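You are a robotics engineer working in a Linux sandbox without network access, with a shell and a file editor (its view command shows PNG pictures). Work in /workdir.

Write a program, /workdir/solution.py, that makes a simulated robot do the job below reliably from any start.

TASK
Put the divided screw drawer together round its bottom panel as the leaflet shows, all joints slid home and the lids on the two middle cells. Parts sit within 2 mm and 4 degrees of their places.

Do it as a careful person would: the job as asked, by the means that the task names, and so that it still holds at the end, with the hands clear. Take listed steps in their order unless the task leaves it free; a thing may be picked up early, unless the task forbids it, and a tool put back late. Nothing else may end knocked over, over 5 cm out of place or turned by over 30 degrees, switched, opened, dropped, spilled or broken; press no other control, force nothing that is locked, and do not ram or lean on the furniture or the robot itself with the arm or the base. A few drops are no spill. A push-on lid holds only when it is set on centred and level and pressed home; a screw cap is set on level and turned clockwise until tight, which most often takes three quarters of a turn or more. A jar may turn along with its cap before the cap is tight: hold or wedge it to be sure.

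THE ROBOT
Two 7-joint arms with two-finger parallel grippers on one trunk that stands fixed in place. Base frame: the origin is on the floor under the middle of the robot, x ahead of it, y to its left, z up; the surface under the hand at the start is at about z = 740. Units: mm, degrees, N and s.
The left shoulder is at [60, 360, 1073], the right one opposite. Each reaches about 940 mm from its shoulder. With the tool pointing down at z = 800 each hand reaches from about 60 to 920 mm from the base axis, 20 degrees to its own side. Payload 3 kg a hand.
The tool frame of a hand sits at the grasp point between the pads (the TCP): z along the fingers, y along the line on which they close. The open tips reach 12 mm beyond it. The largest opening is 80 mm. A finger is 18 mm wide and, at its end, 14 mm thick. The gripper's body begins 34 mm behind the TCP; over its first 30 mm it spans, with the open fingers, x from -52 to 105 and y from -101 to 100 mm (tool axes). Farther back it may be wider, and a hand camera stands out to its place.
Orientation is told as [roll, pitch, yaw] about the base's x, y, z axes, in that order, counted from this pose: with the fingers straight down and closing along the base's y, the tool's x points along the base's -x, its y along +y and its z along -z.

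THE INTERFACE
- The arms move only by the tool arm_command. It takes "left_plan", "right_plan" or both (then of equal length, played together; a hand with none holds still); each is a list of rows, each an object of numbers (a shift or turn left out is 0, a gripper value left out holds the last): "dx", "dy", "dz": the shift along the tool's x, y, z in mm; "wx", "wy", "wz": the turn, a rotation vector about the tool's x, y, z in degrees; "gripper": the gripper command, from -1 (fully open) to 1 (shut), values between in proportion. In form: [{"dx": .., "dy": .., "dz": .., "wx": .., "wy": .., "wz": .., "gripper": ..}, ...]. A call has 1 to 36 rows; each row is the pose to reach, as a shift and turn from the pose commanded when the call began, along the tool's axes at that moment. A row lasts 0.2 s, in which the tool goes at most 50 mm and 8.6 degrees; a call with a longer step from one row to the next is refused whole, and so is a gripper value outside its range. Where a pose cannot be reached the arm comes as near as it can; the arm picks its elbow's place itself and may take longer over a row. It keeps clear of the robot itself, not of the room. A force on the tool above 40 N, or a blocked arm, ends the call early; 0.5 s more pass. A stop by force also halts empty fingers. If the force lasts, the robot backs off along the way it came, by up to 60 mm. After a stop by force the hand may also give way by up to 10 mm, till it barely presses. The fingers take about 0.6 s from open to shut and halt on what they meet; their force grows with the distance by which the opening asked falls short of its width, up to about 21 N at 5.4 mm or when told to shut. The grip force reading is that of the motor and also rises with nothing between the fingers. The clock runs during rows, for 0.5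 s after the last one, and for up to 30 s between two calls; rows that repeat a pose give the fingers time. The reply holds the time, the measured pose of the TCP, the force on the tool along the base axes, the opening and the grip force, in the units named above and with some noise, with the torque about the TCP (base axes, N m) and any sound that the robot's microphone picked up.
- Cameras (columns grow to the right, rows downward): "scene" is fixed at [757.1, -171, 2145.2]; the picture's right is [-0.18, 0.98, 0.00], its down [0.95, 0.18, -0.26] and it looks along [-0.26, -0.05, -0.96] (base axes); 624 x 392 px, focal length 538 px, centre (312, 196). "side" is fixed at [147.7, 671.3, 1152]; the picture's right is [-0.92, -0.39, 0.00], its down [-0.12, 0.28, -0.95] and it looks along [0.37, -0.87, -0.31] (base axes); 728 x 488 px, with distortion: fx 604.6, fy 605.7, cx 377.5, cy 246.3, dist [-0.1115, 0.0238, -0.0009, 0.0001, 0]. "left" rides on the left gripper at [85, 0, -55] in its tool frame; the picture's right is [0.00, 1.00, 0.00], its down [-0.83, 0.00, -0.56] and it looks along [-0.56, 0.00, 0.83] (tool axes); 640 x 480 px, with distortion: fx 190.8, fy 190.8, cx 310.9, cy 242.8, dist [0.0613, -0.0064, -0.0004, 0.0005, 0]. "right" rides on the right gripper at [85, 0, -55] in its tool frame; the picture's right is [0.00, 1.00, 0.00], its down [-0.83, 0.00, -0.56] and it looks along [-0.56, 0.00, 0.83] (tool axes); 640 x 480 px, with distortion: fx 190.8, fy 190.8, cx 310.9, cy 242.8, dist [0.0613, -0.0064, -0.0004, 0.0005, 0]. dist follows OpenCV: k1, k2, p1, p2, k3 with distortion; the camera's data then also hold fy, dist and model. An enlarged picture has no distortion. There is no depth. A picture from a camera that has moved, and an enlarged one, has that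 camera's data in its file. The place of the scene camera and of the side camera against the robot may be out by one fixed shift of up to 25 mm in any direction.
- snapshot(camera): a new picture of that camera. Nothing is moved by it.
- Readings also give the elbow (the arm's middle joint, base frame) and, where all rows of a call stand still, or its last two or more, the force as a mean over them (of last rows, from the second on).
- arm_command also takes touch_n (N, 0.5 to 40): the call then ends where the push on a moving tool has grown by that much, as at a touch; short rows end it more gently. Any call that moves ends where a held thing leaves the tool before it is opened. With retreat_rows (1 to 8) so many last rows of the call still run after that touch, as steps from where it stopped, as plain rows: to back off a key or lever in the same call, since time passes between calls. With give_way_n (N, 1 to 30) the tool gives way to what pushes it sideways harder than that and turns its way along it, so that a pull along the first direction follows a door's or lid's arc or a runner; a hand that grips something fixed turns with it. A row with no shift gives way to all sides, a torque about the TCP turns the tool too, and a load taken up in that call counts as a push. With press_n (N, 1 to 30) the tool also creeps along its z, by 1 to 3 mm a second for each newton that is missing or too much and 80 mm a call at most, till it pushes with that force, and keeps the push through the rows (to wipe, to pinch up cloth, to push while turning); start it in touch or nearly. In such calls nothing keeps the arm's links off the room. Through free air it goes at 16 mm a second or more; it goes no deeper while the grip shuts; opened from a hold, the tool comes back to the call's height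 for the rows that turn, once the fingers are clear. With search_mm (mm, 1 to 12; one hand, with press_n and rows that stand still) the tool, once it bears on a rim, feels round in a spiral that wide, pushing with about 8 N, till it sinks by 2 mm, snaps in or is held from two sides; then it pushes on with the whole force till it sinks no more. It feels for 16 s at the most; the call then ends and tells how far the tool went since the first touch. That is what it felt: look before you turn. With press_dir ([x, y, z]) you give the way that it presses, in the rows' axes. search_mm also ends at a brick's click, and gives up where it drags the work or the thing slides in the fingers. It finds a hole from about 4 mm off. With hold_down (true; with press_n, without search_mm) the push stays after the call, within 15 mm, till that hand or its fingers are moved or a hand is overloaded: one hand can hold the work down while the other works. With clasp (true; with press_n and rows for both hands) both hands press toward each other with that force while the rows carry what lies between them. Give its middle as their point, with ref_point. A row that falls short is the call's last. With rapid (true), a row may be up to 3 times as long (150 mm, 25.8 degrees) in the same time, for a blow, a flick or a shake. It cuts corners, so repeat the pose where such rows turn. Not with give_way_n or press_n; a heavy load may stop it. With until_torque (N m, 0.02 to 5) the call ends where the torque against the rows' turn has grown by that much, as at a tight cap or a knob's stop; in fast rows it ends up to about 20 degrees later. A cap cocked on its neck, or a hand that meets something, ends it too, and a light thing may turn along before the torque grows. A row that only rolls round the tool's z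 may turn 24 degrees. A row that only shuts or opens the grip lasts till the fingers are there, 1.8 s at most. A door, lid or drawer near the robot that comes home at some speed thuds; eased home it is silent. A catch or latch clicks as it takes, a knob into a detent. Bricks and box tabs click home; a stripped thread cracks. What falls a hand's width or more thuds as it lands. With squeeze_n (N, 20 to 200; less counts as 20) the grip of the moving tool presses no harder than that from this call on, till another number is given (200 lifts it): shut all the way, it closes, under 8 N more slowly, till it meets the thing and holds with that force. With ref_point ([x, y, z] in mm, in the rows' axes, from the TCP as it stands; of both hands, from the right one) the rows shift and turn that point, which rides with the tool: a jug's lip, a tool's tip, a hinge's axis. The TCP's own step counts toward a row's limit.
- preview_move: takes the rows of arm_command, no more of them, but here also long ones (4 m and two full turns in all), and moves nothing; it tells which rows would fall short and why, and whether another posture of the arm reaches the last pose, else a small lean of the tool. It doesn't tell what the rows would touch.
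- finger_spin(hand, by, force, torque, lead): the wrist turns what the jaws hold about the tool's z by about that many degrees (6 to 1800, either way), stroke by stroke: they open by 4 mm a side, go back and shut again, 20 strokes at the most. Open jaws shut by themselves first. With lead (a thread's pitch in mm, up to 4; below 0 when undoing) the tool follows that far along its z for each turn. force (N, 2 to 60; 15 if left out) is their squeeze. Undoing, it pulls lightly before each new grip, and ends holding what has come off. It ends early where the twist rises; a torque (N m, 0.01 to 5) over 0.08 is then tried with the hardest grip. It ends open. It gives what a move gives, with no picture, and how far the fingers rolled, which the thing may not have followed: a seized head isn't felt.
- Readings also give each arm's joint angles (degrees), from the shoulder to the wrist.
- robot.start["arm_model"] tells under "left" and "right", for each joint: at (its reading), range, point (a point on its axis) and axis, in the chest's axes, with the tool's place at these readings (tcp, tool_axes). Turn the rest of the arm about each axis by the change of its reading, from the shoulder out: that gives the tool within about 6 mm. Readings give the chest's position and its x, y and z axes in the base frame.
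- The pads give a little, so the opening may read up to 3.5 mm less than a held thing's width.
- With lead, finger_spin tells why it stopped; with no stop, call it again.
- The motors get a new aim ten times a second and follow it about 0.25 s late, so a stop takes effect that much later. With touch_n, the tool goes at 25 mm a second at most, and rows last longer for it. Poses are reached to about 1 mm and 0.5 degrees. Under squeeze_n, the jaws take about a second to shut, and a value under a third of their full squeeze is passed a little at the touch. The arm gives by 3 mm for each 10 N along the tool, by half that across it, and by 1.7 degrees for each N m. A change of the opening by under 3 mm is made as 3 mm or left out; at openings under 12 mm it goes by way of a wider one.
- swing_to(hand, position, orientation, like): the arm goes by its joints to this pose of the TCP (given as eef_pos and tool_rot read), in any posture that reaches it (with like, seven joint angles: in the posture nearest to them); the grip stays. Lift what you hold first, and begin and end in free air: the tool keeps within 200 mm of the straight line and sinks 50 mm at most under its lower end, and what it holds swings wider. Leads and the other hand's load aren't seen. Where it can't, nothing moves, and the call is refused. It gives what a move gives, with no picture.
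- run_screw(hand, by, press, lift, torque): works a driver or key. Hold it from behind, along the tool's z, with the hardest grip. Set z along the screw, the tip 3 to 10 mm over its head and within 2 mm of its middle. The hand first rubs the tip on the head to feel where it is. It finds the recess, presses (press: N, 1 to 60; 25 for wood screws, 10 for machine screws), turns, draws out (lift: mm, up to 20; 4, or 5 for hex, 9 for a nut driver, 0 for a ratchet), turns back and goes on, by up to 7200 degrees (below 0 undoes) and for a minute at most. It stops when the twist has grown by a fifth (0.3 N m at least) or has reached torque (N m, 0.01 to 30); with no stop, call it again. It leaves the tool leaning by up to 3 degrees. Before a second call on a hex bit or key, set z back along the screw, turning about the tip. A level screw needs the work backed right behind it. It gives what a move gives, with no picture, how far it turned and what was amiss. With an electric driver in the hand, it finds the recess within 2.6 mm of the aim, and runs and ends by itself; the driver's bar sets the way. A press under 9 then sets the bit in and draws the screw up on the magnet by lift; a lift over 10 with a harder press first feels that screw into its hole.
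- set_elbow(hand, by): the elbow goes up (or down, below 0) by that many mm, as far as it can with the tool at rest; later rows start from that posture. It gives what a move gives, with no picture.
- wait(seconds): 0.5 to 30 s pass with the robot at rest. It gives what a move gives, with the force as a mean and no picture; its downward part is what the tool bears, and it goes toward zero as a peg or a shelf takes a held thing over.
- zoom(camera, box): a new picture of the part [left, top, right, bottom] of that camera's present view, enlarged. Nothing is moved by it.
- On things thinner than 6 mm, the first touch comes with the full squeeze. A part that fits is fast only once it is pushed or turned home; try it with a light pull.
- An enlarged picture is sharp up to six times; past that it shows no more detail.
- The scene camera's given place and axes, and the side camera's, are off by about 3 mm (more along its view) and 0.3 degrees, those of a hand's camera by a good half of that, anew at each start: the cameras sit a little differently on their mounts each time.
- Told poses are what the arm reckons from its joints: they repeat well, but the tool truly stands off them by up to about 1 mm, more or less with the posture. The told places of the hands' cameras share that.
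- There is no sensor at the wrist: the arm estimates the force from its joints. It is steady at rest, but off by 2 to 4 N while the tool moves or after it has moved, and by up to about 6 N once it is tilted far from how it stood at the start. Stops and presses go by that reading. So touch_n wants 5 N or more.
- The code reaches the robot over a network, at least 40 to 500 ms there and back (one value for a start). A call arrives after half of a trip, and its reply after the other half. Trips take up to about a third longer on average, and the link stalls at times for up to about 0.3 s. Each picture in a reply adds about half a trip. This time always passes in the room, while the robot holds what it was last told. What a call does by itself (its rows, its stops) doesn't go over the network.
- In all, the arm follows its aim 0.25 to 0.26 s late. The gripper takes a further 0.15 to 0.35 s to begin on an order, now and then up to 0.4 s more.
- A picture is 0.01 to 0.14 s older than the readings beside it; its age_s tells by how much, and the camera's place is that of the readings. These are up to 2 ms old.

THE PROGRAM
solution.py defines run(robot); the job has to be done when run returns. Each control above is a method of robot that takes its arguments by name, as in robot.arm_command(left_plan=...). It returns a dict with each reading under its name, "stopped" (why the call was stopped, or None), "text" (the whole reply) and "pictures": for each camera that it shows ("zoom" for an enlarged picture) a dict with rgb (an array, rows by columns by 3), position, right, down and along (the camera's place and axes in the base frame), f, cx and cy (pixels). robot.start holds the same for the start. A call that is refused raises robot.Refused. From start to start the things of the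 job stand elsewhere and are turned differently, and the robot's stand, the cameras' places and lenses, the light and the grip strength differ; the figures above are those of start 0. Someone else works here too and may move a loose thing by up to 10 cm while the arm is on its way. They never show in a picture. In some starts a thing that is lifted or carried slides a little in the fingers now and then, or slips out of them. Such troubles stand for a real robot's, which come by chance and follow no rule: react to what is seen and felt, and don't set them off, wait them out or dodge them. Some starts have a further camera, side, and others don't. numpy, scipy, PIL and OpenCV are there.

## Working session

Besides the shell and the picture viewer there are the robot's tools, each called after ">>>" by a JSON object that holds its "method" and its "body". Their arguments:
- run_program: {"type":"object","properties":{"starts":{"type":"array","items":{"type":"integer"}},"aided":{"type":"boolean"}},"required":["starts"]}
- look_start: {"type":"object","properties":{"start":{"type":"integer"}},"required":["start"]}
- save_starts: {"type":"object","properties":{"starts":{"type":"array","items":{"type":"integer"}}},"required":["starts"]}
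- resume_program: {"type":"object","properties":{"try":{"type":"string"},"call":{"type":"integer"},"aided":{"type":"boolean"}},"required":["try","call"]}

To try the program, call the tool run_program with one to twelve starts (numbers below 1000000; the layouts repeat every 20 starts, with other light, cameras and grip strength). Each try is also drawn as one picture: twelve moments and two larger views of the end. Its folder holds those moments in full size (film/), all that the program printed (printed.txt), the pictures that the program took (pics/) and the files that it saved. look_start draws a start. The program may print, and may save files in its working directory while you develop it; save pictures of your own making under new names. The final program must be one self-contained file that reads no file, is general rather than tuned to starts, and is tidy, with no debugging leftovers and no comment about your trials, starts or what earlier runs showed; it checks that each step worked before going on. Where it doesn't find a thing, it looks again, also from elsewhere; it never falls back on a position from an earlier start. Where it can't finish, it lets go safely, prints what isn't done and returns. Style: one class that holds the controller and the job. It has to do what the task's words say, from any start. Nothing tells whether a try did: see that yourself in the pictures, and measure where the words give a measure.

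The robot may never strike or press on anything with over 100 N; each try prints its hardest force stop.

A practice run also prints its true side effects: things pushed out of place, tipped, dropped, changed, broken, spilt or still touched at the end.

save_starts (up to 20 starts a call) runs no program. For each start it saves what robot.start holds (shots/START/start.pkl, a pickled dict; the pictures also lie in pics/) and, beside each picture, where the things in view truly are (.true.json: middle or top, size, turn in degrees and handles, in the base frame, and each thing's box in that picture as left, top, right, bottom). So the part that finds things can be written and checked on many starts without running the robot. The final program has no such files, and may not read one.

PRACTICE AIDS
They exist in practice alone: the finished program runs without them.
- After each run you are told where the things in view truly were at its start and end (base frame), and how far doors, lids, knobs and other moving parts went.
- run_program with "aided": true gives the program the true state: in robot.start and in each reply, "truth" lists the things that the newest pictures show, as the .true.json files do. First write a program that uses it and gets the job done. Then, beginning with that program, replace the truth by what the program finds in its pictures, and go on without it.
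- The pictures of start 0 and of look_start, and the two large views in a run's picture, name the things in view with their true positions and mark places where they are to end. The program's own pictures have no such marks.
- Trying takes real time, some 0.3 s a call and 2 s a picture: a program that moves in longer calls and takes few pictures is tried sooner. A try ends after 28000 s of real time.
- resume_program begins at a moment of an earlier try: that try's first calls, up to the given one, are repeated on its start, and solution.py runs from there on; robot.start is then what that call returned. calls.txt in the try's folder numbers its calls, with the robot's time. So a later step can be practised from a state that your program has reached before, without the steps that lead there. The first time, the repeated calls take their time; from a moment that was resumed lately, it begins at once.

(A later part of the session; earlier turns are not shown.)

>>> {"method": "run_program", "body": {"starts": [13,3], "aided": true}}

```text
start 13: the program crashed; ended at 293 s after 76 calls; force stops 0; side effects: none; picture: runs/021_start13/film.png
truly, at the start (base frame, mm): drawer bottom panel middle [504.0, -189.0, 743.0], turned -126.0 degrees; walnut drawer front middle [472.0, -381.0, 784.0], turned -99.0 degrees; drawer back middle [529.0, -390.0, 784.0], turned 81.0 degrees; dovetailed drawer side middle [497.0, 140.0, 784.0], turned 72.0 degrees; long divider middle [358.0, -362.0, 771.0], turned -99.0 degrees; walnut cell lid middle [360.0, 10.0, 752.0], turned -85.0 degrees; dovetailed drawer side middle [553.0, 122.0, 784.0], turned 72.0 degrees; long divider middle [415.0, -372.0, 771.0], turned -99.0 degrees; walnut cell lid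 middle [280.0, -440.0, 752.0], turned -4.0 degrees; short divider middle [332.0, 194.0, 771.0], turned -108.0 degrees; short divider middle [387.0, 176.0, 771.0], turned -108.0 degrees; short divider middle [442.0, 158.0, 771.0], turned -108.0 degrees; five-slot stand middle [442.0, 158.0, 752.0], turned -108.0 degrees; four-slot stand middle [443.0, -376.0, 752.0], turned -99.0 degrees; screw drawer leaflet middle [802.0, 8.0, 873.0], turned -93.0 degrees
truly, at the end (base frame, mm): drawer bottom panel middle [538.0, -205.0, 743.0], turned -121.0 degrees; walnut drawer front middle [472.0, -381.0, 784.0], turned -99.0 degrees; drawer back middle [529.0, -390.0, 784.0], turned 81.0 degrees; dovetailed drawer side middle [497.0, 140.0, 784.0], turned 72.0 degrees; long divider middle [358.0, -362.0, 771.0], turned -99.0 degrees; walnut cell lid middle [300.0, 40.0, 752.0], turned -87.0 degrees; dovetailed drawer side middle [553.0, 122.0, 784.0], turned 72.0 degrees; long divider middle [415.0, -372.0, 771.0], turned -99.0 degrees; walnut cell lid middle [280.0, -440.0, 752.0], turned -4.0 degrees; short divider middle [332.0, 194.0, 771.0], turned -108.0 degrees; short divider middle [387.0, 176.0, 771.0], turned -108.0 degrees; short divider middle [442.0, 158.0, 771.0], turned -108.0 degrees; four-slot stand middle [443.0, -376.0, 752.0], turned -99.0 degrees; five-slot stand middle [442.0, 158.0, 752.0], turned -108.0 degrees; hold-down arm middle [414.0, 749.0, 768.0], turned -90.0 degrees; hold-down arm middle [342.0, 749.0, 768.0], turned -90.0 degrees
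Traceback (most recent call last):
  File "solution.py", line 4, in run
    j=Dev(robot); j.prepare(); j.withdraw()
                  ~~~~~~~~~^^
  File "/workdir/dev/job.py", line 1346, in prepare
    self.make_room()
    ~~~~~~~~~~~~~~^^
  File "/workdir/dev/job.py", line 1311, in make_room
    self.push(pushes[0])
    ~~~~~~~~~^^^^^^^^^^^
  File "/workdir/dev/job.py", line 1325, in push
    raise Trouble("the fingers met something beside the panel")
job.Trouble: the fingers met something beside the panel

start 3: the program crashed; ended at 87 s after 33 calls; force stops 0; side effects: none; picture: runs/021_start3/film.png
truly, at the start (base frame, mm): drawer bottom panel middle [765.0, -146.0, 743.0], turned -172.0 degrees; walnut drawer front middle [731.0, -525.0, 784.0], turned -86.0 degrees; drawer back middle [789.0, -522.0, 784.0], turned 94.0 degrees; dovetailed drawer side middle [723.0, 101.0, 784.0], turned 85.0 degrees; long divider middle [615.0, -533.0, 771.0], turned -86.0 degrees; walnut cell lid middle [583.0, -129.0, 752.0], turned 4.0 degrees; dovetailed drawer side middle [781.0, 95.0, 784.0], turned 85.0 degrees; long divider middle [673.0, -529.0, 771.0], turned -86.0 degrees; walnut cell lid middle [639.0, -336.0, 752.0], turned -123.0 degrees; short divider middle [550.0, 117.0, 771.0], turned -95.0 degrees; short divider middle [608.0, 111.0, 771.0], turned -95.0 degrees; short divider middle [665.0, 106.0, 771.0], turned -95.0 degrees; five-slot stand middle [665.0, 106.0, 752.0], turned -95.0 degrees; four-slot stand middle [702.0, -527.0, 752.0], turned -86.0 degrees
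truly, at the end (base frame, mm): drawer bottom panel middle [765.0, -146.0, 743.0], turned -172.0 degrees; walnut drawer front middle [731.0, -525.0, 784.0], turned -86.0 degrees; drawer back middle [789.0, -522.0, 784.0], turned 94.0 degrees; dovetailed drawer side middle [723.0, 101.0, 784.0], turned 85.0 degrees; long divider middle [615.0, -533.0, 771.0], turned -86.0 degrees; walnut cell lid middle [583.0, -129.0, 752.0], turned 4.0 degrees; dovetailed drawer side middle [781.0, 95.0, 784.0], turned 85.0 degrees; long divider middle [673.0, -529.0, 771.0], turned -86.0 degrees; walnut cell lid middle [639.0, -336.0, 752.0], turned -123.0 degrees; short divider middle [550.0, 117.0, 771.0], turned -95.0 degrees; short divider middle [608.0, 111.0, 771.0], turned -95.0 degrees; short divider middle [665.0, 106.0, 771.0], turned -95.0 degrees; screw drawer leaflet middle [1040.0, -160.0, 873.0], turned -89.0 degrees; five-slot stand middle [665.0, 106.0, 752.0], turned -95.0 degrees; hold-down arm middle [592.0, 649.0, 768.0], turned -90.0 degrees; hold-down arm middle [664.0, 649.0, 768.0], turned -90.0 degrees
Traceback (most recent call last):
  File "solution.py", line 4, in run
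    j=Dev(robot); j.prepare(); j.withdraw()
                  ~~~~~~~~~^^
  File "/workdir/dev/job.py", line 1346, in prepare
    self.make_room()
    ~~~~~~~~~~~~~~^^
  File "/workdir/dev/job.py", line 1302, in make_room
    raise Trouble("there is no room round the panel")
job.Trouble: there is no room round the panel
```

```bash
cd /workdir; ls; ls dev dev/src; wc -l dev/src/*; cat solution.py; cat dev/harness.py; cat dev/brief.sh
```

```text
dev
pics
runs
shots
solution.py
start0
truth_all.txt
dev:
__pycache__
brief.sh
build.sh
dbg.py
ed.py
fin.sh
harness.py
inhand.py
job.py
key.sh
layouts.py
lib.py
mock.py
mont.py
plot.py
rect.py
src
src_v1
src_v2
t1.py
t10.py
t11.py
t12.py
t13.py
t2.py
t3.py
t4.py
t5.py
t6.py
t7.py
t8.py
t9.py

dev/src:
a_geometry.py
b_vision.py
c_plan.py
d_job.py
  211 dev/src/a_geometry.py
  324 dev/src/b_vision.py
  296 dev/src/c_plan.py
  612 dev/src/d_job.py
 1443 total
import sys; sys.path.insert(0,'/workdir/dev')
from harness import *
def run(robot):
    j=Dev(robot); j.prepare(); j.withdraw()
import sys,pickle,time; sys.path.insert(0,'/workdir/dev')
from dbg import *
class Spy:
    def __init__(s,robot,job): s._r=robot; s._j=job; s.start=robot.start; s.Refused=robot.Refused; s.n=0
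    def __getattr__(s,name):
        f=getattr(s._r,name)
        def call(**k):
            r=f(**k); s.n+=1; j=s._j
            if r.get('truth'): j.truth=r['truth']
            if 'left_eef_pos' in r:
                h='left' if 'left_plan' in k else 'right' if 'right_plan' in k else k.get('hand','right')
                j.out('   #%d %s %s t%.0f'%(s.n,name[:5],h[0],r['clock']),r[h+'_eef_pos'],r[h+'_tool_rot'],'F',r[h+'_contact_force'],'T',r[h+'_ft_torque'],'g',r[h+'_finger_gap'],{a:b for a,b in k.items() if 'plan' not in a and a!='hand'} or '',(r['stopped'] or '')[:100],r.get('heard',''),'' if r['text'].startswith(('clock','stopped')) else r['text'].split('clock')[0][:300])
                j.last=r
            return r
        return call
class Dev(DrawerJob):
    def __init__(s,robot):
        s.f=open('log.txt','w'); s.truth=robot.start.get('truth'); s.nv=0
        if not all(h in robot.start.get('pictures',{}) for h in SHOULDER):
            robot.start['pictures']={h:robot.snapshot(camera=h)['pictures'][h] for h in SHOULDER}
        DrawerJob.__init__(s,Spy(robot,s))
    def out(s,*a): print(*a,file=s.f,flush=True)
    def log(s,*a):
        w=[]
        for x in a:
            if isinstance(x,Record) and hasattr(x,'support'): w.append('sup %.2f m%.2f n%d step %s sd %s'%(x.support,x.merit,x.seen,x.step,x.spread))
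            elif isinstance(x,np.ndarray) and x.shape==(4,4): w.append(fmt(x))
            elif isinstance(x,float): w.append('%.2f'%x)
            else: w.append(x)
        s.out(*w)
    def look(s,hand,points=None):
        v=DrawerJob.look(s,hand,points); n=s.robot.n
        d=dict(vars(v)); d['image']=None
        pickle.dump((d,[(t.kind,t.T) for t in s.things],s.truth,None if not s.held else (s.held.hand,s.held.part.kind,s.held.grip)),open('v%03d.pkl'%n,'wb'))
        s.out('   #%d view %s f%.0f'%(n,hand,v.f))
        return v

def restore(j,run,n,names):
    """state of an earlier try at view n"""
    for k in [k for k in view_numbers(run) if k<=n]:
        d,things,tr,held=pickle.load(open(f'{run}/v{k:03d}.pkl','rb'))
        j.mount[d['hand']]=inv(d['told'])@d['camera']
    j.things=[thing(k,T) for k,T in things]; P=[t for t in j.things if t.kind=='panel'][0]; j.built={'panel':P}
    for st in STEPS[:names]:
        j.built[st.name]=min([t for t in j.things if t.kind==st.kind],key=lambda t:np.linalg.norm((t.T-P.T@st.place)[:3,3]))
#!/bin/bash
# brief log: drop moves without stops
grep -vE "^   #[0-9]+ view" $1/log.txt | sed -E 's/ T \[[^]]*\]//; s/: the force on the tool changed.*/ TOUCH/; s/ sd \[.*//; s/ +/ /g; s/-0\. /0 /g; s/ 0\. / 0 /g' | cut -c1-190
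```

```bash
cd /workdir; cat dev/src/a_geometry.py dev/src/b_vision.py
```

```text
"""Puts the divided screw drawer together round its bottom panel.

All lengths are in mm and all angles in degrees. A pose is a 4 x 4 matrix. A board's own frame lies in its
middle: x along it, y through it towards the inside of the drawer, z up.
"""
from contextlib import suppress
from functools import cache
from itertools import product
from types import SimpleNamespace as Record

import cv2
import numpy as np
from scipy.spatial import KDTree
from scipy.spatial.transform import Rotation

TABLE = 740.0
SHOULDER = {"left": np.array([60.0, 360.0]), "right": np.array([60.0, -360.0])}
OTHER = {"left": "right", "right": "left"}


# ---------------------------------------------------------------- poses

def pose(x=0.0, y=0.0, z=0.0, yaw=0.0, pitch=0.0, roll=0.0):
    T = np.eye(4)
    T[:3, :3] = Rotation.from_euler("xyz", [roll, pitch, yaw], degrees=True).as_matrix()
    T[:3, 3] = x, y, z
    return T


DOWN = pose(pitch=180)


def to_pose(step):
    """The pose of a shift and a rotation vector."""
    T = pose(*step[:3])
    T[:3, :3] = Rotation.from_rotvec(np.array(step[3:], float), degrees=True).as_matrix()
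    return T


def to_step(T):
    return np.r_[T[:3, 3], Rotation.from_matrix(T[:3, :3]).as_rotvec(degrees=True)]


def inv(T):
    return np.linalg.inv(T)


def adjoint(T):
    """Carries a small step from the frame T into the frame in which T is given."""
    R = T[:3, :3]
    return np.block([[R, np.radians(np.cross(T[:3, 3], R.T).T)], [0 * R, R]])


def apply(T, points):
    return np.asarray(points, float) @ T[:3, :3].T + T[:3, 3]


def unit(v):
    return v / (np.linalg.norm(v, axis=-1, keepdims=True) + 1e-12)


def wrap(angle, period=360.0):
    return (angle + period / 2) % period - period / 2


def yaw_of(T):
    return np.degrees(np.arctan2(T[1, 0], T[0, 0]))


def tilt_of(T):
    return np.degrees(np.arccos(np.clip(T[2, 2], -1, 1)))


def levelled(T, z=None):
    return pose(T[0, 3], T[1, 3], T[2, 3] if z is None else z, yaw_of(T))


def raised(T, by):
    return pose(z=by) @ T


# ---------------------------------------------------------------- the parts' shapes

ROUNDING = 0.5


def prism_edges(outline, axis, low, high):
    """Convex edges of a counter-clockwise outline drawn out along an axis: both ends and both faces' normals."""
    def lift(q, h):
        return np.insert(np.asarray(q, float), axis, h)

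    ring = np.array(outline, float)
    way = unit(np.roll(ring, -1, 0) - ring)
    out = np.c_[way[:, 1], -way[:, 0]]
    edges = []
    for i, q in enumerate(ring):
        nxt = ring[(i + 1) % len(ring)]
        for h, sign in ((low, -1), (high, 1)):
            edges.append((lift(q, h), lift(nxt, h), lift((0, 0), sign), lift(out[i], 0)))
        if way[i - 1] @ out[i] > 0.3:
            edges.append((lift(q, low), lift(q, high), lift(out[i - 1], 0), lift(out[i], 0)))
    return edges


def notched(half_x, half_y, notches=()):
    """A rectangle with notches (middle, mouth, floor, depth) in its +y side."""
    ring = [(-half_x, -half_y), (half_x, -half_y), (half_x, half_y)]
    for x, mouth, floor, depth in sorted(notches, reverse=True):
        ring += [(x + mouth / 2, half_y), (x + floor / 2, half_y - depth),
                 (x - floor / 2, half_y - depth), (x - mouth / 2, half_y)]
    return ring + [(-half_x, half_y)]


def slotted(half_x, xs):
    """A divider's profile: chamfered corners, and slots from the upper edge to the middle."""
    end, flat = half_x, half_x - 1.3
    ring = [(-end, -21.7), (-flat, -23), (flat, -23), (end, -21.7), (end, 21.7), (flat, 23)]
    for x in sorted(xs, reverse=True):
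        ring += [(x + 4.4, 23), (x + 3.4, 22), (x + 3.4, 0), (x - 3.4, 0), (x - 3.4, 22), (x - 4.4, 23)]
    return np.array(ring + [(-flat, 23), (-end, 21.7)])


def make_shape(size, edges, solids=None, blur=0.15):
    """Points a millimetre apart on the edges, with their directions and faces, and boxes that hide things.
    The blur is how far from its edge a step in colour may show."""
    rows = []
    for a, b, n1, n2 in edges:
        length = np.linalg.norm(b - a)
        for s in np.linspace(0.8, length - 0.8, int(length)) if length > 2.5 else ():
            rows.append((a + (b - a) * s / length - ROUNDING * (n1 + n2) / (1 + n1 @ n2), (b - a) / length, n1, n2))
    points, along, n1, n2 = np.array(rows).transpose(1, 0, 2)
    half = np.array(size, float) / 2
    corners = np.array(list(product((-1, 1), repeat=3))) * half
    solids = [np.array(s, float) for s in solids or [(-half, half)]]
    return Record(half=half, corners=corners, points=points, along=along, n1=n1, n2=n2, solids=solids, blur=blur)


def make_shapes():
    def dados(*xs):
        return [(x, 6.8, 6.8, 3.4) for x in xs]

    def block(x, y, z):
        return make_shape((x, y, z), prism_edges(notched(x / 2, y / 2), 2, -z / 2, z / 2))

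    sockets = [(x, 7.7, 10.7, 7.3) for x in (-109, 109)]
    wall = make_shape((254, 16, 72), prism_edges(notched(127, 8, dados(-53, 0, 53) + sockets), 2, -36, 36))
    tongue = np.array([(76, -3.25), (83, -4.7), (83, 4.7), (76, 3.25)])
    side = make_shape((166, 12, 72), prism_edges(notched(76, 6, dados(-26.5, 26.5)), 2, -36, 36)
                      + prism_edges(tongue, 2, -27, 33) + prism_edges(-tongue, 2, -27, 33),
                      [((-76, -6, -36), (76, 6, 36)), ((-83, -3.3, -27), (83, 3.3, 33))])
    short = make_shape((159, 6, 46), prism_edges(slotted(79.5, (-26.5, 26.5)), 1, -3, 3))
    long = make_shape((212, 6, 46), prism_edges(-slotted(106, (-53, 0, 53)), 1, -3, 3))
    knob = 7.1 * np.exp(2j * np.pi * np.arange(12) / 12)
    lid = make_shape((52, 52, 25), prism_edges(notched(25.7, 25.7), 2, -5.5, -1.5)
                     + prism_edges(notched(23, 23), 2, -12.5, -5.5)
                     + [edge for k, edge in enumerate(prism_edges(np.c_[knob.real, knob.imag], 2, -2, 12.5)) if k % 3 < 2],
                     [((-25.7, -25.7, -5.5), (25.7, 25.7, -1.5)), ((-23, -23, -12.5), (23, 23, -5)),
                      ((-5.5, -5.5, -2), (5.5, 5.5, 12.5))], blur=0.35)
    return {"front": wall, "back": wall, "side": side, "short": short, "long": long, "lid": lid,
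            "panel": block(215, 162, 6), "stand4": block(100, 224, 24), "stand5": block(100, 282, 24)}


SHAPES = make_shapes()

# What the stands hold: kind, place across the stand, turn.
RACKS = {"stand4": [("long", -87, 0), ("long", -29, 0), ("front", 29, 0), ("back", 87, 180)],
         "stand5": [("short", -116, 0), ("short", -58, 0), ("short", 0, 0), ("side", 58, 180), ("side", 116, 180)]}
SLOT_FLOOR = 8.0


def thing(kind, T):
    return Record(kind=kind, shape=SHAPES[kind], T=T)


def rack(kind):
    """A stand at the origin with its boards."""
    return [thing(kind, pose(z=TABLE + 12))] + [
        thing(k, pose(0, y, TABLE + SLOT_FLOOR + SHAPES[k].half[2], turn)) for k, y, turn in RACKS[kind]]


def without(items, excluded):
    return [item for item in items if not any(item is other for other in excluded)]


def solids_of(things):
    return [(t.T, s) for t in things for s in t.shape.solids]


def hand_outline(tool, gap):
    """Boxes that cover what a hand's camera sees of its own hand."""
    g = gap / 2
    boxes = [((-55, -110, -100), (26, 110, -31))]
    for lo, hi in (((-11, g - 0.5, -13), (11, g + 16, 14)), ((-12, g + 3, -24), (12, g + 30, 2)),
                   ((-14, g + 6, -40), (14, g + 42, -12))):
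        boxes += [(lo, hi), ((lo[0], -hi[1], lo[2]), (hi[0], -lo[1], hi[2]))]
    return [(tool, np.array(b, float)) for b in boxes]


def border(lo, hi, z, spacing=10.0):
    """Points round a level rectangle."""
    xs, ys = (np.linspace(a, b, int(np.ceil((b - a) / spacing)) + 1) for a, b in zip(lo, hi))
    return np.array([(x, y, z) for x in xs for y in ys if x in xs[[0, -1]] or y in ys[[0, -1]]])


def hand_points(gap):
    """Points on the underside of a hand, in the tool's frame: its bar, its two cameras and its fingers."""
    fingers = [(x, side * (gap / 2 + y), z) for x, side in product((-9, 9), (-1, 1))
               for y, z in ((0, 12), (7, 12), (14, 12), (15, -9), (29, -24))]
    return np.concatenate([border((-21, -102), (21, 102), -34, 14), border((-53, -19), (-28, 19), -41, 14),
                           border((70, -14), (108, 14), -41, 14), fingers,
                           list(product((-32, 32), (-102, 102), (-85,)))])


# ---------------------------------------------------------------- pictures

def make_view(picture, hand, tool, gap):
    told = np.eye(4)
    told[:3, :3] = Rotation.from_matrix(np.array([picture[k] for k in ("right", "down", "along")]).T).as_matrix()
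    told[:3, 3] = picture["position"]
    image = cv2.GaussianBlur(np.asarray(picture["rgb"], np.float32), (0, 0), 0.8)
    return Record(image=image, told=told, camera=told, hand=hand, tool=tool, gap=gap, f=picture["f"],
                  centre=np.array([picture["cx"], picture["cy"]]) - 0.5, dist=picture.get("dist"))


def project(view, points):
    """Pixel places of points; those behind the camera land far outside the picture."""
    q = apply(inv(view.camera), points)
    x = np.clip(q[..., :2] / np.maximum(q[..., 2:], 1e-3), -2.5, 2.5)
    if view.dist is not None:
        r2 = np.minimum((x * x).sum(-1, keepdims=True), 5.0)
        x = x * (1 + view.dist[0] * r2 + view.dist[1] * r2 * r2)
    return np.where(q[..., 2:] > 1, x * view.f + view.centre, -1e4)


def hidden(eye, points, solids):
    """Which points lie behind one of the boxes."""
    out = np.zeros(len(points), bool)
    for T, (lo, hi) in solids:
        back = inv(T)
        start = apply(back, eye)
        ray = apply(back, points) - start + 1e-9
        a, b = (lo + 0.4 - start) / ray, (hi - 0.4 - start) / ray
        enter, leave = np.minimum(a, b).max(1), np.maximum(a, b).min(1)
        out |= (enter < leave) & (enter < 1) & (leave > 0)
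    return out


def in_sight(view, points, solids=(), border=3):
    uv = project(view, points)
    seen = ((uv > border) & (uv < np.array(view.image.shape[1::-1]) - 1 - border)).all(1)
    seen[seen] = ~hidden(view.camera[:3, 3], points[seen], list(solids) + hand_outline(view.tool, view.gap))
    return seen


def sample(view, uv):
    uv = uv.astype(np.float32)
    return cv2.remap(view.image, uv[..., 0], uv[..., 1], cv2.INTER_CUBIC, borderMode=cv2.BORDER_REPLICATE)


def is_mat(rgb):
    """From 0 to 1: how much a colour is the green of the mat."""
    return np.clip((np.log((rgb[..., 1] + 4) / (np.maximum(rgb[..., 0], 0) + 4)) - 0.12) / 0.14, 0, 1)


# ---------------------------------------------------------------- fitting shapes to the edges in pictures

def trace(views, things, others, reach, top_only):
    """Looks across the things' visible edges, `reach` mm to both sides, for steps in colour."""
    solids = solids_of(list(things) + list(others))
    slots = np.arange(-20, 21)
    found = []
    for (number, view), t in product(enumerate(views), things):
        eye, R = view.camera[:3, 3], t.T[:3, :3]
        points, along = apply(t.T, t.shape.points), t.shape.along @ R.T
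        n1, n2, ray = t.shape.n1 @ R.T, t.shape.n2 @ R.T, unit(eye - points)
        f1, f2 = (n1 * ray).sum(1), (n2 * ray).sum(1)
        top = ((n1[:, 2] > 0.6) & (f1 > 0)) | ((n2[:, 2] > 0.6) & (f2 > 0))
        keep = top if top_only else top | (np.maximum(f1, f2) > 0.02)
        across = unit(np.cross(along, ray))
        middle = unit(n1 + n2)
        rim = across * np.sign((across * middle).sum(1, keepdims=True))
        points = points + ROUNDING * np.where((f1 * f2 < 0)[:, None], rim, middle)
        for side in (-1.0, 1.0):
            keep[keep] = in_sight(view, (points + side * across + 3 * ray)[keep], solids, 5)
        keep[keep] = in_sight(view, points[keep], solids, 5)
        if not keep.any():
            continue
        points, along, across = points[keep], along[keep], across[keep]
        uv = project(view, points)
        way, slide = project(view, points + across) - uv, project(view, points + along) - uv
        pixel = 1 / np.linalg.norm(way, axis=1)
        step = np.maximum(pixel, reach / 19)
        line = uv[:, None] + (way * step[:, None])[:, None] * slots[:, None]
        profile = sum(sample(view, line + k * unit(slide)[:, None]) for k in (-1.2, 0, 1.2)) / 3
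        slope = np.sqrt((np.diff(profile, axis=1) ** 2).mean(2))
        a, b, c = slope[:, :-2], slope[:, 1:-1], slope[:, 2:]
        peak = (b > a) & (b >= c)
        offset = (slots[1:-2] + 0.5 + np.where(peak, (a - c) / (2 * (a - 2 * b + c) - 1e-6), 0)) * step[:, None]
        excess = np.maximum(b - 1.2 - 0.12 * b.max(1, keepdims=True), 0)
        aloft = (f1 * f2 < 0)[keep] & (points[:, 2] > TABLE + 30)
        weight = np.where(aloft, 1.0, np.where(top[keep], 0.7, 0.2)) * np.minimum(np.linalg.norm(slide, axis=1), 1)
        found.append((points, across, pixel, step, offset, peak * excess / (excess + 6), weight,
                      np.hypot(0.7 * step, t.shape.blur), np.full(len(points), number)))
    if not found:
        return None
    names = "points", "across", "pixel", "step", "offset", "strength", "weight", "width", "view"
    return Record(**{name: np.concatenate(column) for name, column in zip(names, zip(*found))})


def leverage(edges, frame):
    """How far each edge point moves across its edge for a small step of the frame."""
    across = edges.across @ frame[:3, :3]
    return np.c_[across, np.radians(np.cross(apply(inv(frame), edges.points), across))]


def rarity(J, most):
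    """More weight for the few edge points that tell of a direction of which the others tell nothing."""
    return np.clip((np.abs(J) / (np.abs(J).mean(0) + 1e-6)).max(1), 1, most)


def best_shift(edges, J, window):
    """Tries all steps within the window and gives the one that puts the most edges on steps in colour."""
    grain = np.median(edges.step)
    axes = [np.linspace(-w, w, 2 * int(min(12, np.ceil(w * np.abs(j).max() / grain))) + 1) for w, j in zip(window, J.T)]
    steps = np.array(list(product(*axes)))
    blurred = cv2.GaussianBlur(edges.strength, (7, 1), 1.1)
    weight = edges.weight * rarity(J[:, np.array(window) > 0], 3)
    pick = np.arange(0, len(J), len(J) // 1500 + 1)
    slot = np.rint(steps @ (J[pick] / edges.step[pick, None]).T + 18.5).astype(int)
    return steps[np.argmax(blurred[pick, np.clip(slot, 0, 37)] @ weight[pick])]


def settle(edges, J, sigma, step, done, gates):
    """Robust least squares for the step; `done` is the way already gone from the prior, whose spread is sigma."""
    prior = 1 / np.maximum(np.array(sigma, float), 1e-5) ** 2
    noise = 15 * (0.1 ** 2 + (0.25 * edges.pixel) ** 2)
    for gate in gates:
        pull = edges.strength * np.exp(-0.5 * ((edges.offset - (J @ step)[:, None]) / edges.width[:, None] / gate) ** 2)
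        total = pull.sum(1)
        trust = total / (total + 0.06)
        weight = edges.weight * trust / noise
        info = (J.T * weight) @ J + np.diag(prior)
        step = np.linalg.solve(info, (J.T * weight) @ ((pull * edges.offset).sum(1) / (total + 1e-9)) - prior * done)
    return Record(step=step, support=np.average(trust, weights=edges.weight + 1e-9), seen=edges.weight.sum(),
                  merit=np.average(trust, weights=edges.weight * rarity(J[:, :2], 5) + 1e-9),
                  spread=np.sqrt(np.diag(np.linalg.inv(info))))


def fit(views, things, others=(), sigma=(20, 20, 0, 0, 0, 10), window=(0,) * 6, frame=None, top_only=True):
    """The rigid motion of the things, searched within the window along the frame's axes, that fits the pictures.

    The result holds the motion (in the base frame), the share of the edges that the pictures support and how
    much edge was in sight. The things themselves are left where they are.
    """
    frame = things[0].T if frame is None else frame
    done, result = np.zeros(6), None
    size = max(np.linalg.norm(apply(inv(frame) @ t.T, t.shape.corners), axis=1).max() for t in things)
    for first in (True, False, False):
        here = frame @ to_pose(done)
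        moved = [thing(t.kind, here @ inv(frame) @ t.T) for t in things]
        search = first and any(window)
        reach = np.linalg.norm(window[:3]) + np.radians(max(window[3:])) * size if search else 2.0
        edges = trace(views, moved, others, reach, top_only and not search)
        if edges is None or len(edges.points) < 12:
            return Record(motion=np.eye(4), step=np.zeros(6), support=0.0, merit=0.0, seen=0.0, spread=np.full(6, 99.0))
        J = leverage(edges, here)
        start = best_shift(edges, J, window) if search else np.zeros(6)
        result = settle(edges, J, sigma, start, done, (2.5, 2, 1.5, 1.2, 1, 1) if first else (1.5, 1.2, 1, 1))
        done = to_step(to_pose(done) @ to_pose(result.step))
    result.step, result.motion = done, frame @ to_pose(done) @ inv(frame)
    return result


def fit_from(starts, views, kind, others, **options):
    """The best of the fits of one thing that begin at each of several poses."""
    results = [fit(views, [thing(kind, T)], others, **options) for T in starts]
    for result, T in zip(results, starts):
        result.T = result.motion @ T
    return max(results, key=lambda result: result.merit)


def fit_mount(views, panel, others):
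    """The error of a hand camera's told pose, and the panel's pose, from pictures of the panel."""
    done = np.zeros(12)
    sigma = (10, 10, 0, 0, 0, 5) + (2.5,) * 3 + (0.3,) * 3
    for reach, gates in ((8, (8, 6, 4, 3, 2)), (3, (3, 2, 1.5, 1)), (2, (1.5, 1, 1))):
        for view in views:
            view.camera = view.told @ to_pose(done[6:])
        here = panel.T @ to_pose(done[:6])
        edges = trace(views, [thing("panel", here)], others, reach, True)
        if edges is None:
            return None
        J = np.c_[leverage(edges, here), np.zeros((len(edges.points), 6))]
        for number, view in enumerate(views):
            J[edges.view == number, 6:] = -leverage(edges, view.camera)[edges.view == number]
        result = settle(edges, J, sigma, np.zeros(12), done, gates)
        done += result.step
    result.mount, result.T = to_pose(done[6:]), panel.T @ to_pose(done[:6])
    return result


# ---------------------------------------------------------------- searching the table

CELL = 2.0
MAP_ORIGIN = np.array([60.0, -1000.0])
MAP_SHAPE = (560, 860)
MAP_POINTS = MAP_ORIGIN + CELL * np.dstack(np.indices(MAP_SHAPE))


def plan_view(views, z, solids=()):
    """The pictures laid flat at height z: where mat shows, what is seen at all, and the direction of edges."""
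    grid = np.dstack([MAP_POINTS, np.full(MAP_SHAPE, z)])
    mat, count, field = (np.zeros(MAP_SHAPE, kind) for kind in (np.float32, np.float32, np.complex64))
    for view in views:
        coarse = grid[::4, ::4]
        seen = in_sight(view, coarse.reshape(-1, 3), solids).reshape(coarse.shape[:2])
        seen &= unit(view.camera[:3, 3] - coarse)[..., 2] > 0.45
        seen = cv2.erode(seen.astype(np.uint8), np.ones((3, 3))).repeat(4, 0).repeat(4, 1)
        flat = sample(view, project(view, grid))
        slope = (cv2.Sobel(flat, -1, 0, 1) + 1j * cv2.Sobel(flat, -1, 1, 0)) / 8
        turn = (slope ** 2).mean(2)
        field += seen * turn / (np.abs(turn) + 25)
        mat = np.maximum(mat, seen * is_mat(flat))
        count += seen
    field /= np.maximum(count, 1)
    field = np.dstack([cv2.GaussianBlur(f, (0, 0), 1.1) for f in (field.real.copy(), field.imag.copy())])
    return Record(mat=mat, seen=count > 0, field=field)


def map_cells(points):
    cells = np.rint((np.asarray(points)[..., :2] - MAP_ORIGIN) / CELL).astype(int)
    return tuple(np.moveaxis(np.clip(cells, 0, np.array(MAP_SHAPE) - 1), -1, 0))


def top_face(t, count):
    """Points round the thing's upper face, and their outward directions."""
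    lo, hi = t.shape.solids[0]
    up = np.argmax(np.abs(t.T[2, :3]))
    points, normals = [], []
    for axis, end in product((k for k in range(3) if k != up), (0, 1)):
        run = 3 - up - axis
        n = int(np.clip((hi[run] - lo[run]) / 20, 1, count))
        for s in (np.arange(n) + 0.5) / n:
            q = np.zeros(3)
            q[[up, axis, run]] = (hi if t.T[2, up] > 0 else lo)[up], (lo, hi)[end][axis], lo[run] + s * (hi - lo)[run]
            points.append(q)
            normals.append(np.eye(3)[axis] * (2 * end - 1))
    return apply(t.T, points), np.array(normals) @ t.T[:3, :3].T


def scan(plans, things, allowed, yaws, count, on_mat=True):
    """The likeliest places on the table for a group of things given at the origin; plans(z) is a plan view."""
    points, normals = (np.concatenate(c) for c in zip(*(top_face(t, 5) for t in things)))
    ring = points + 9 * normals
    ring = ring[~hidden_from_above(ring, things)]
    rows, columns = np.nonzero(allowed[80:-80, 80:-80])
    if not len(rows):
        return []
    lo, hi = np.array([rows.min(), columns.min()]) + 80, np.array([rows.max(), columns.max()]) + 81

    def cut(layer, point):
        i, j = np.clip(np.rint(point[:2] / CELL).astype(int), -80, 80)
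        return layer[lo[0] + i:hi[0] + i:2, lo[1] + j:hi[1] + j:2]

    scores = []
    for yaw in yaws:
        turn, score = pose(yaw=yaw), 0
        for p, n in zip(apply(turn, points), apply(turn, normals)):
            plan = plans(round(p[2]))
            field = cut(plan.field, p)
            score = score + (1.5 * (field[..., 0] * (n[0] ** 2 - n[1] ** 2) + field[..., 1] * (2 * n[0] * n[1]))
                             - cut(plan.mat, p - 3 * n)) / len(points)
        for p in apply(turn, ring) if on_mat else ():
            score += cut(plans(round(points[:, 2].min())).mat, p) / len(ring)
        scores.append(np.where(cut(allowed, np.zeros(2)), score, -9))
    scores, found = np.array(scores), []
    for _ in range(count):
        k, i, j = np.unravel_index(np.argmax(scores), scores.shape)
        found.append((scores[k, i, j], pose(*(MAP_ORIGIN + CELL * (lo + 2 * np.array([i, j]))), 0, yaws[k])))
        scores[np.abs(wrap(np.array(yaws) - yaws[k])) < 20, max(i - 4, 0):i + 5, max(j - 4, 0):j + 5] = -9
    return found


def hidden_from_above(points, things, margin=4.0):
    out = np.zeros(len(points), bool)
    for t in things:
        local = apply(inv(t.T), np.c_[points[:, :2], np.full(len(points), t.T[2, 3])])
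        out |= (np.abs(local) < t.shape.half + margin).all(1)
    return out


def footprint(corners):
    cover = np.zeros(MAP_SHAPE, np.uint8)
    return cv2.fillConvexPoly(cover, cv2.convexHull(np.column_stack(map_cells(corners)[::-1]).astype(np.int32)), 1) > 0


def widened(layer, margin):
    size = 2 * round(margin / CELL) + 1
    return cv2.dilate(layer, cv2.getStructuringElement(cv2.MORPH_ELLIPSE, (size, size)))


def height_map(ground, things, margin=4.0):
    """The height of the ground with the things on it, each made wider by the margin."""
    heights = ground.copy()
    for T, solid in solids_of(things):
        corners = apply(T, list(product(*solid.T)))
        heights = np.maximum(heights, footprint(corners) * np.float32(corners[:, 2].max()))
    return widened(heights, margin)


def above(heights, points, clearance=0.5):
    return (points[..., 2] > heights[map_cells(points)] + clearance).all(-1)


def narrowed(mask, margin):
    return widened((~mask).astype(np.uint8), margin) == 0


def largest(mask):
    _, labels, stats, _ = cv2.connectedComponentsWithStats(mask.astype(np.uint8))
    return labels == 1 + np.argmax(np.r_[stats[1:, cv2.CC_STAT_AREA], 0])


def mat_of(plan):
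    """The whole mat, with what stands on it."""
    green = largest(widened(narrowed(plan.mat > 0.5, 6).astype(np.uint8), 6) > 0)
    return footprint(MAP_POINTS[green]) if green.any() else green


def ground_of(views, things, mat):
    """The height of the table. The large thing on it that is no part is the leaflet, which leans back."""
    plan = plan_view(views, TABLE, solids_of(things))
    core = largest(narrowed(mat & plan.seen & (plan.mat < 0.5), 30))
    behind = np.maximum.accumulate(widened(core.astype(np.uint8), 30), axis=0)
    return (TABLE + 2.2 * CELL * np.cumsum(behind, axis=0)).astype(np.float32)
```

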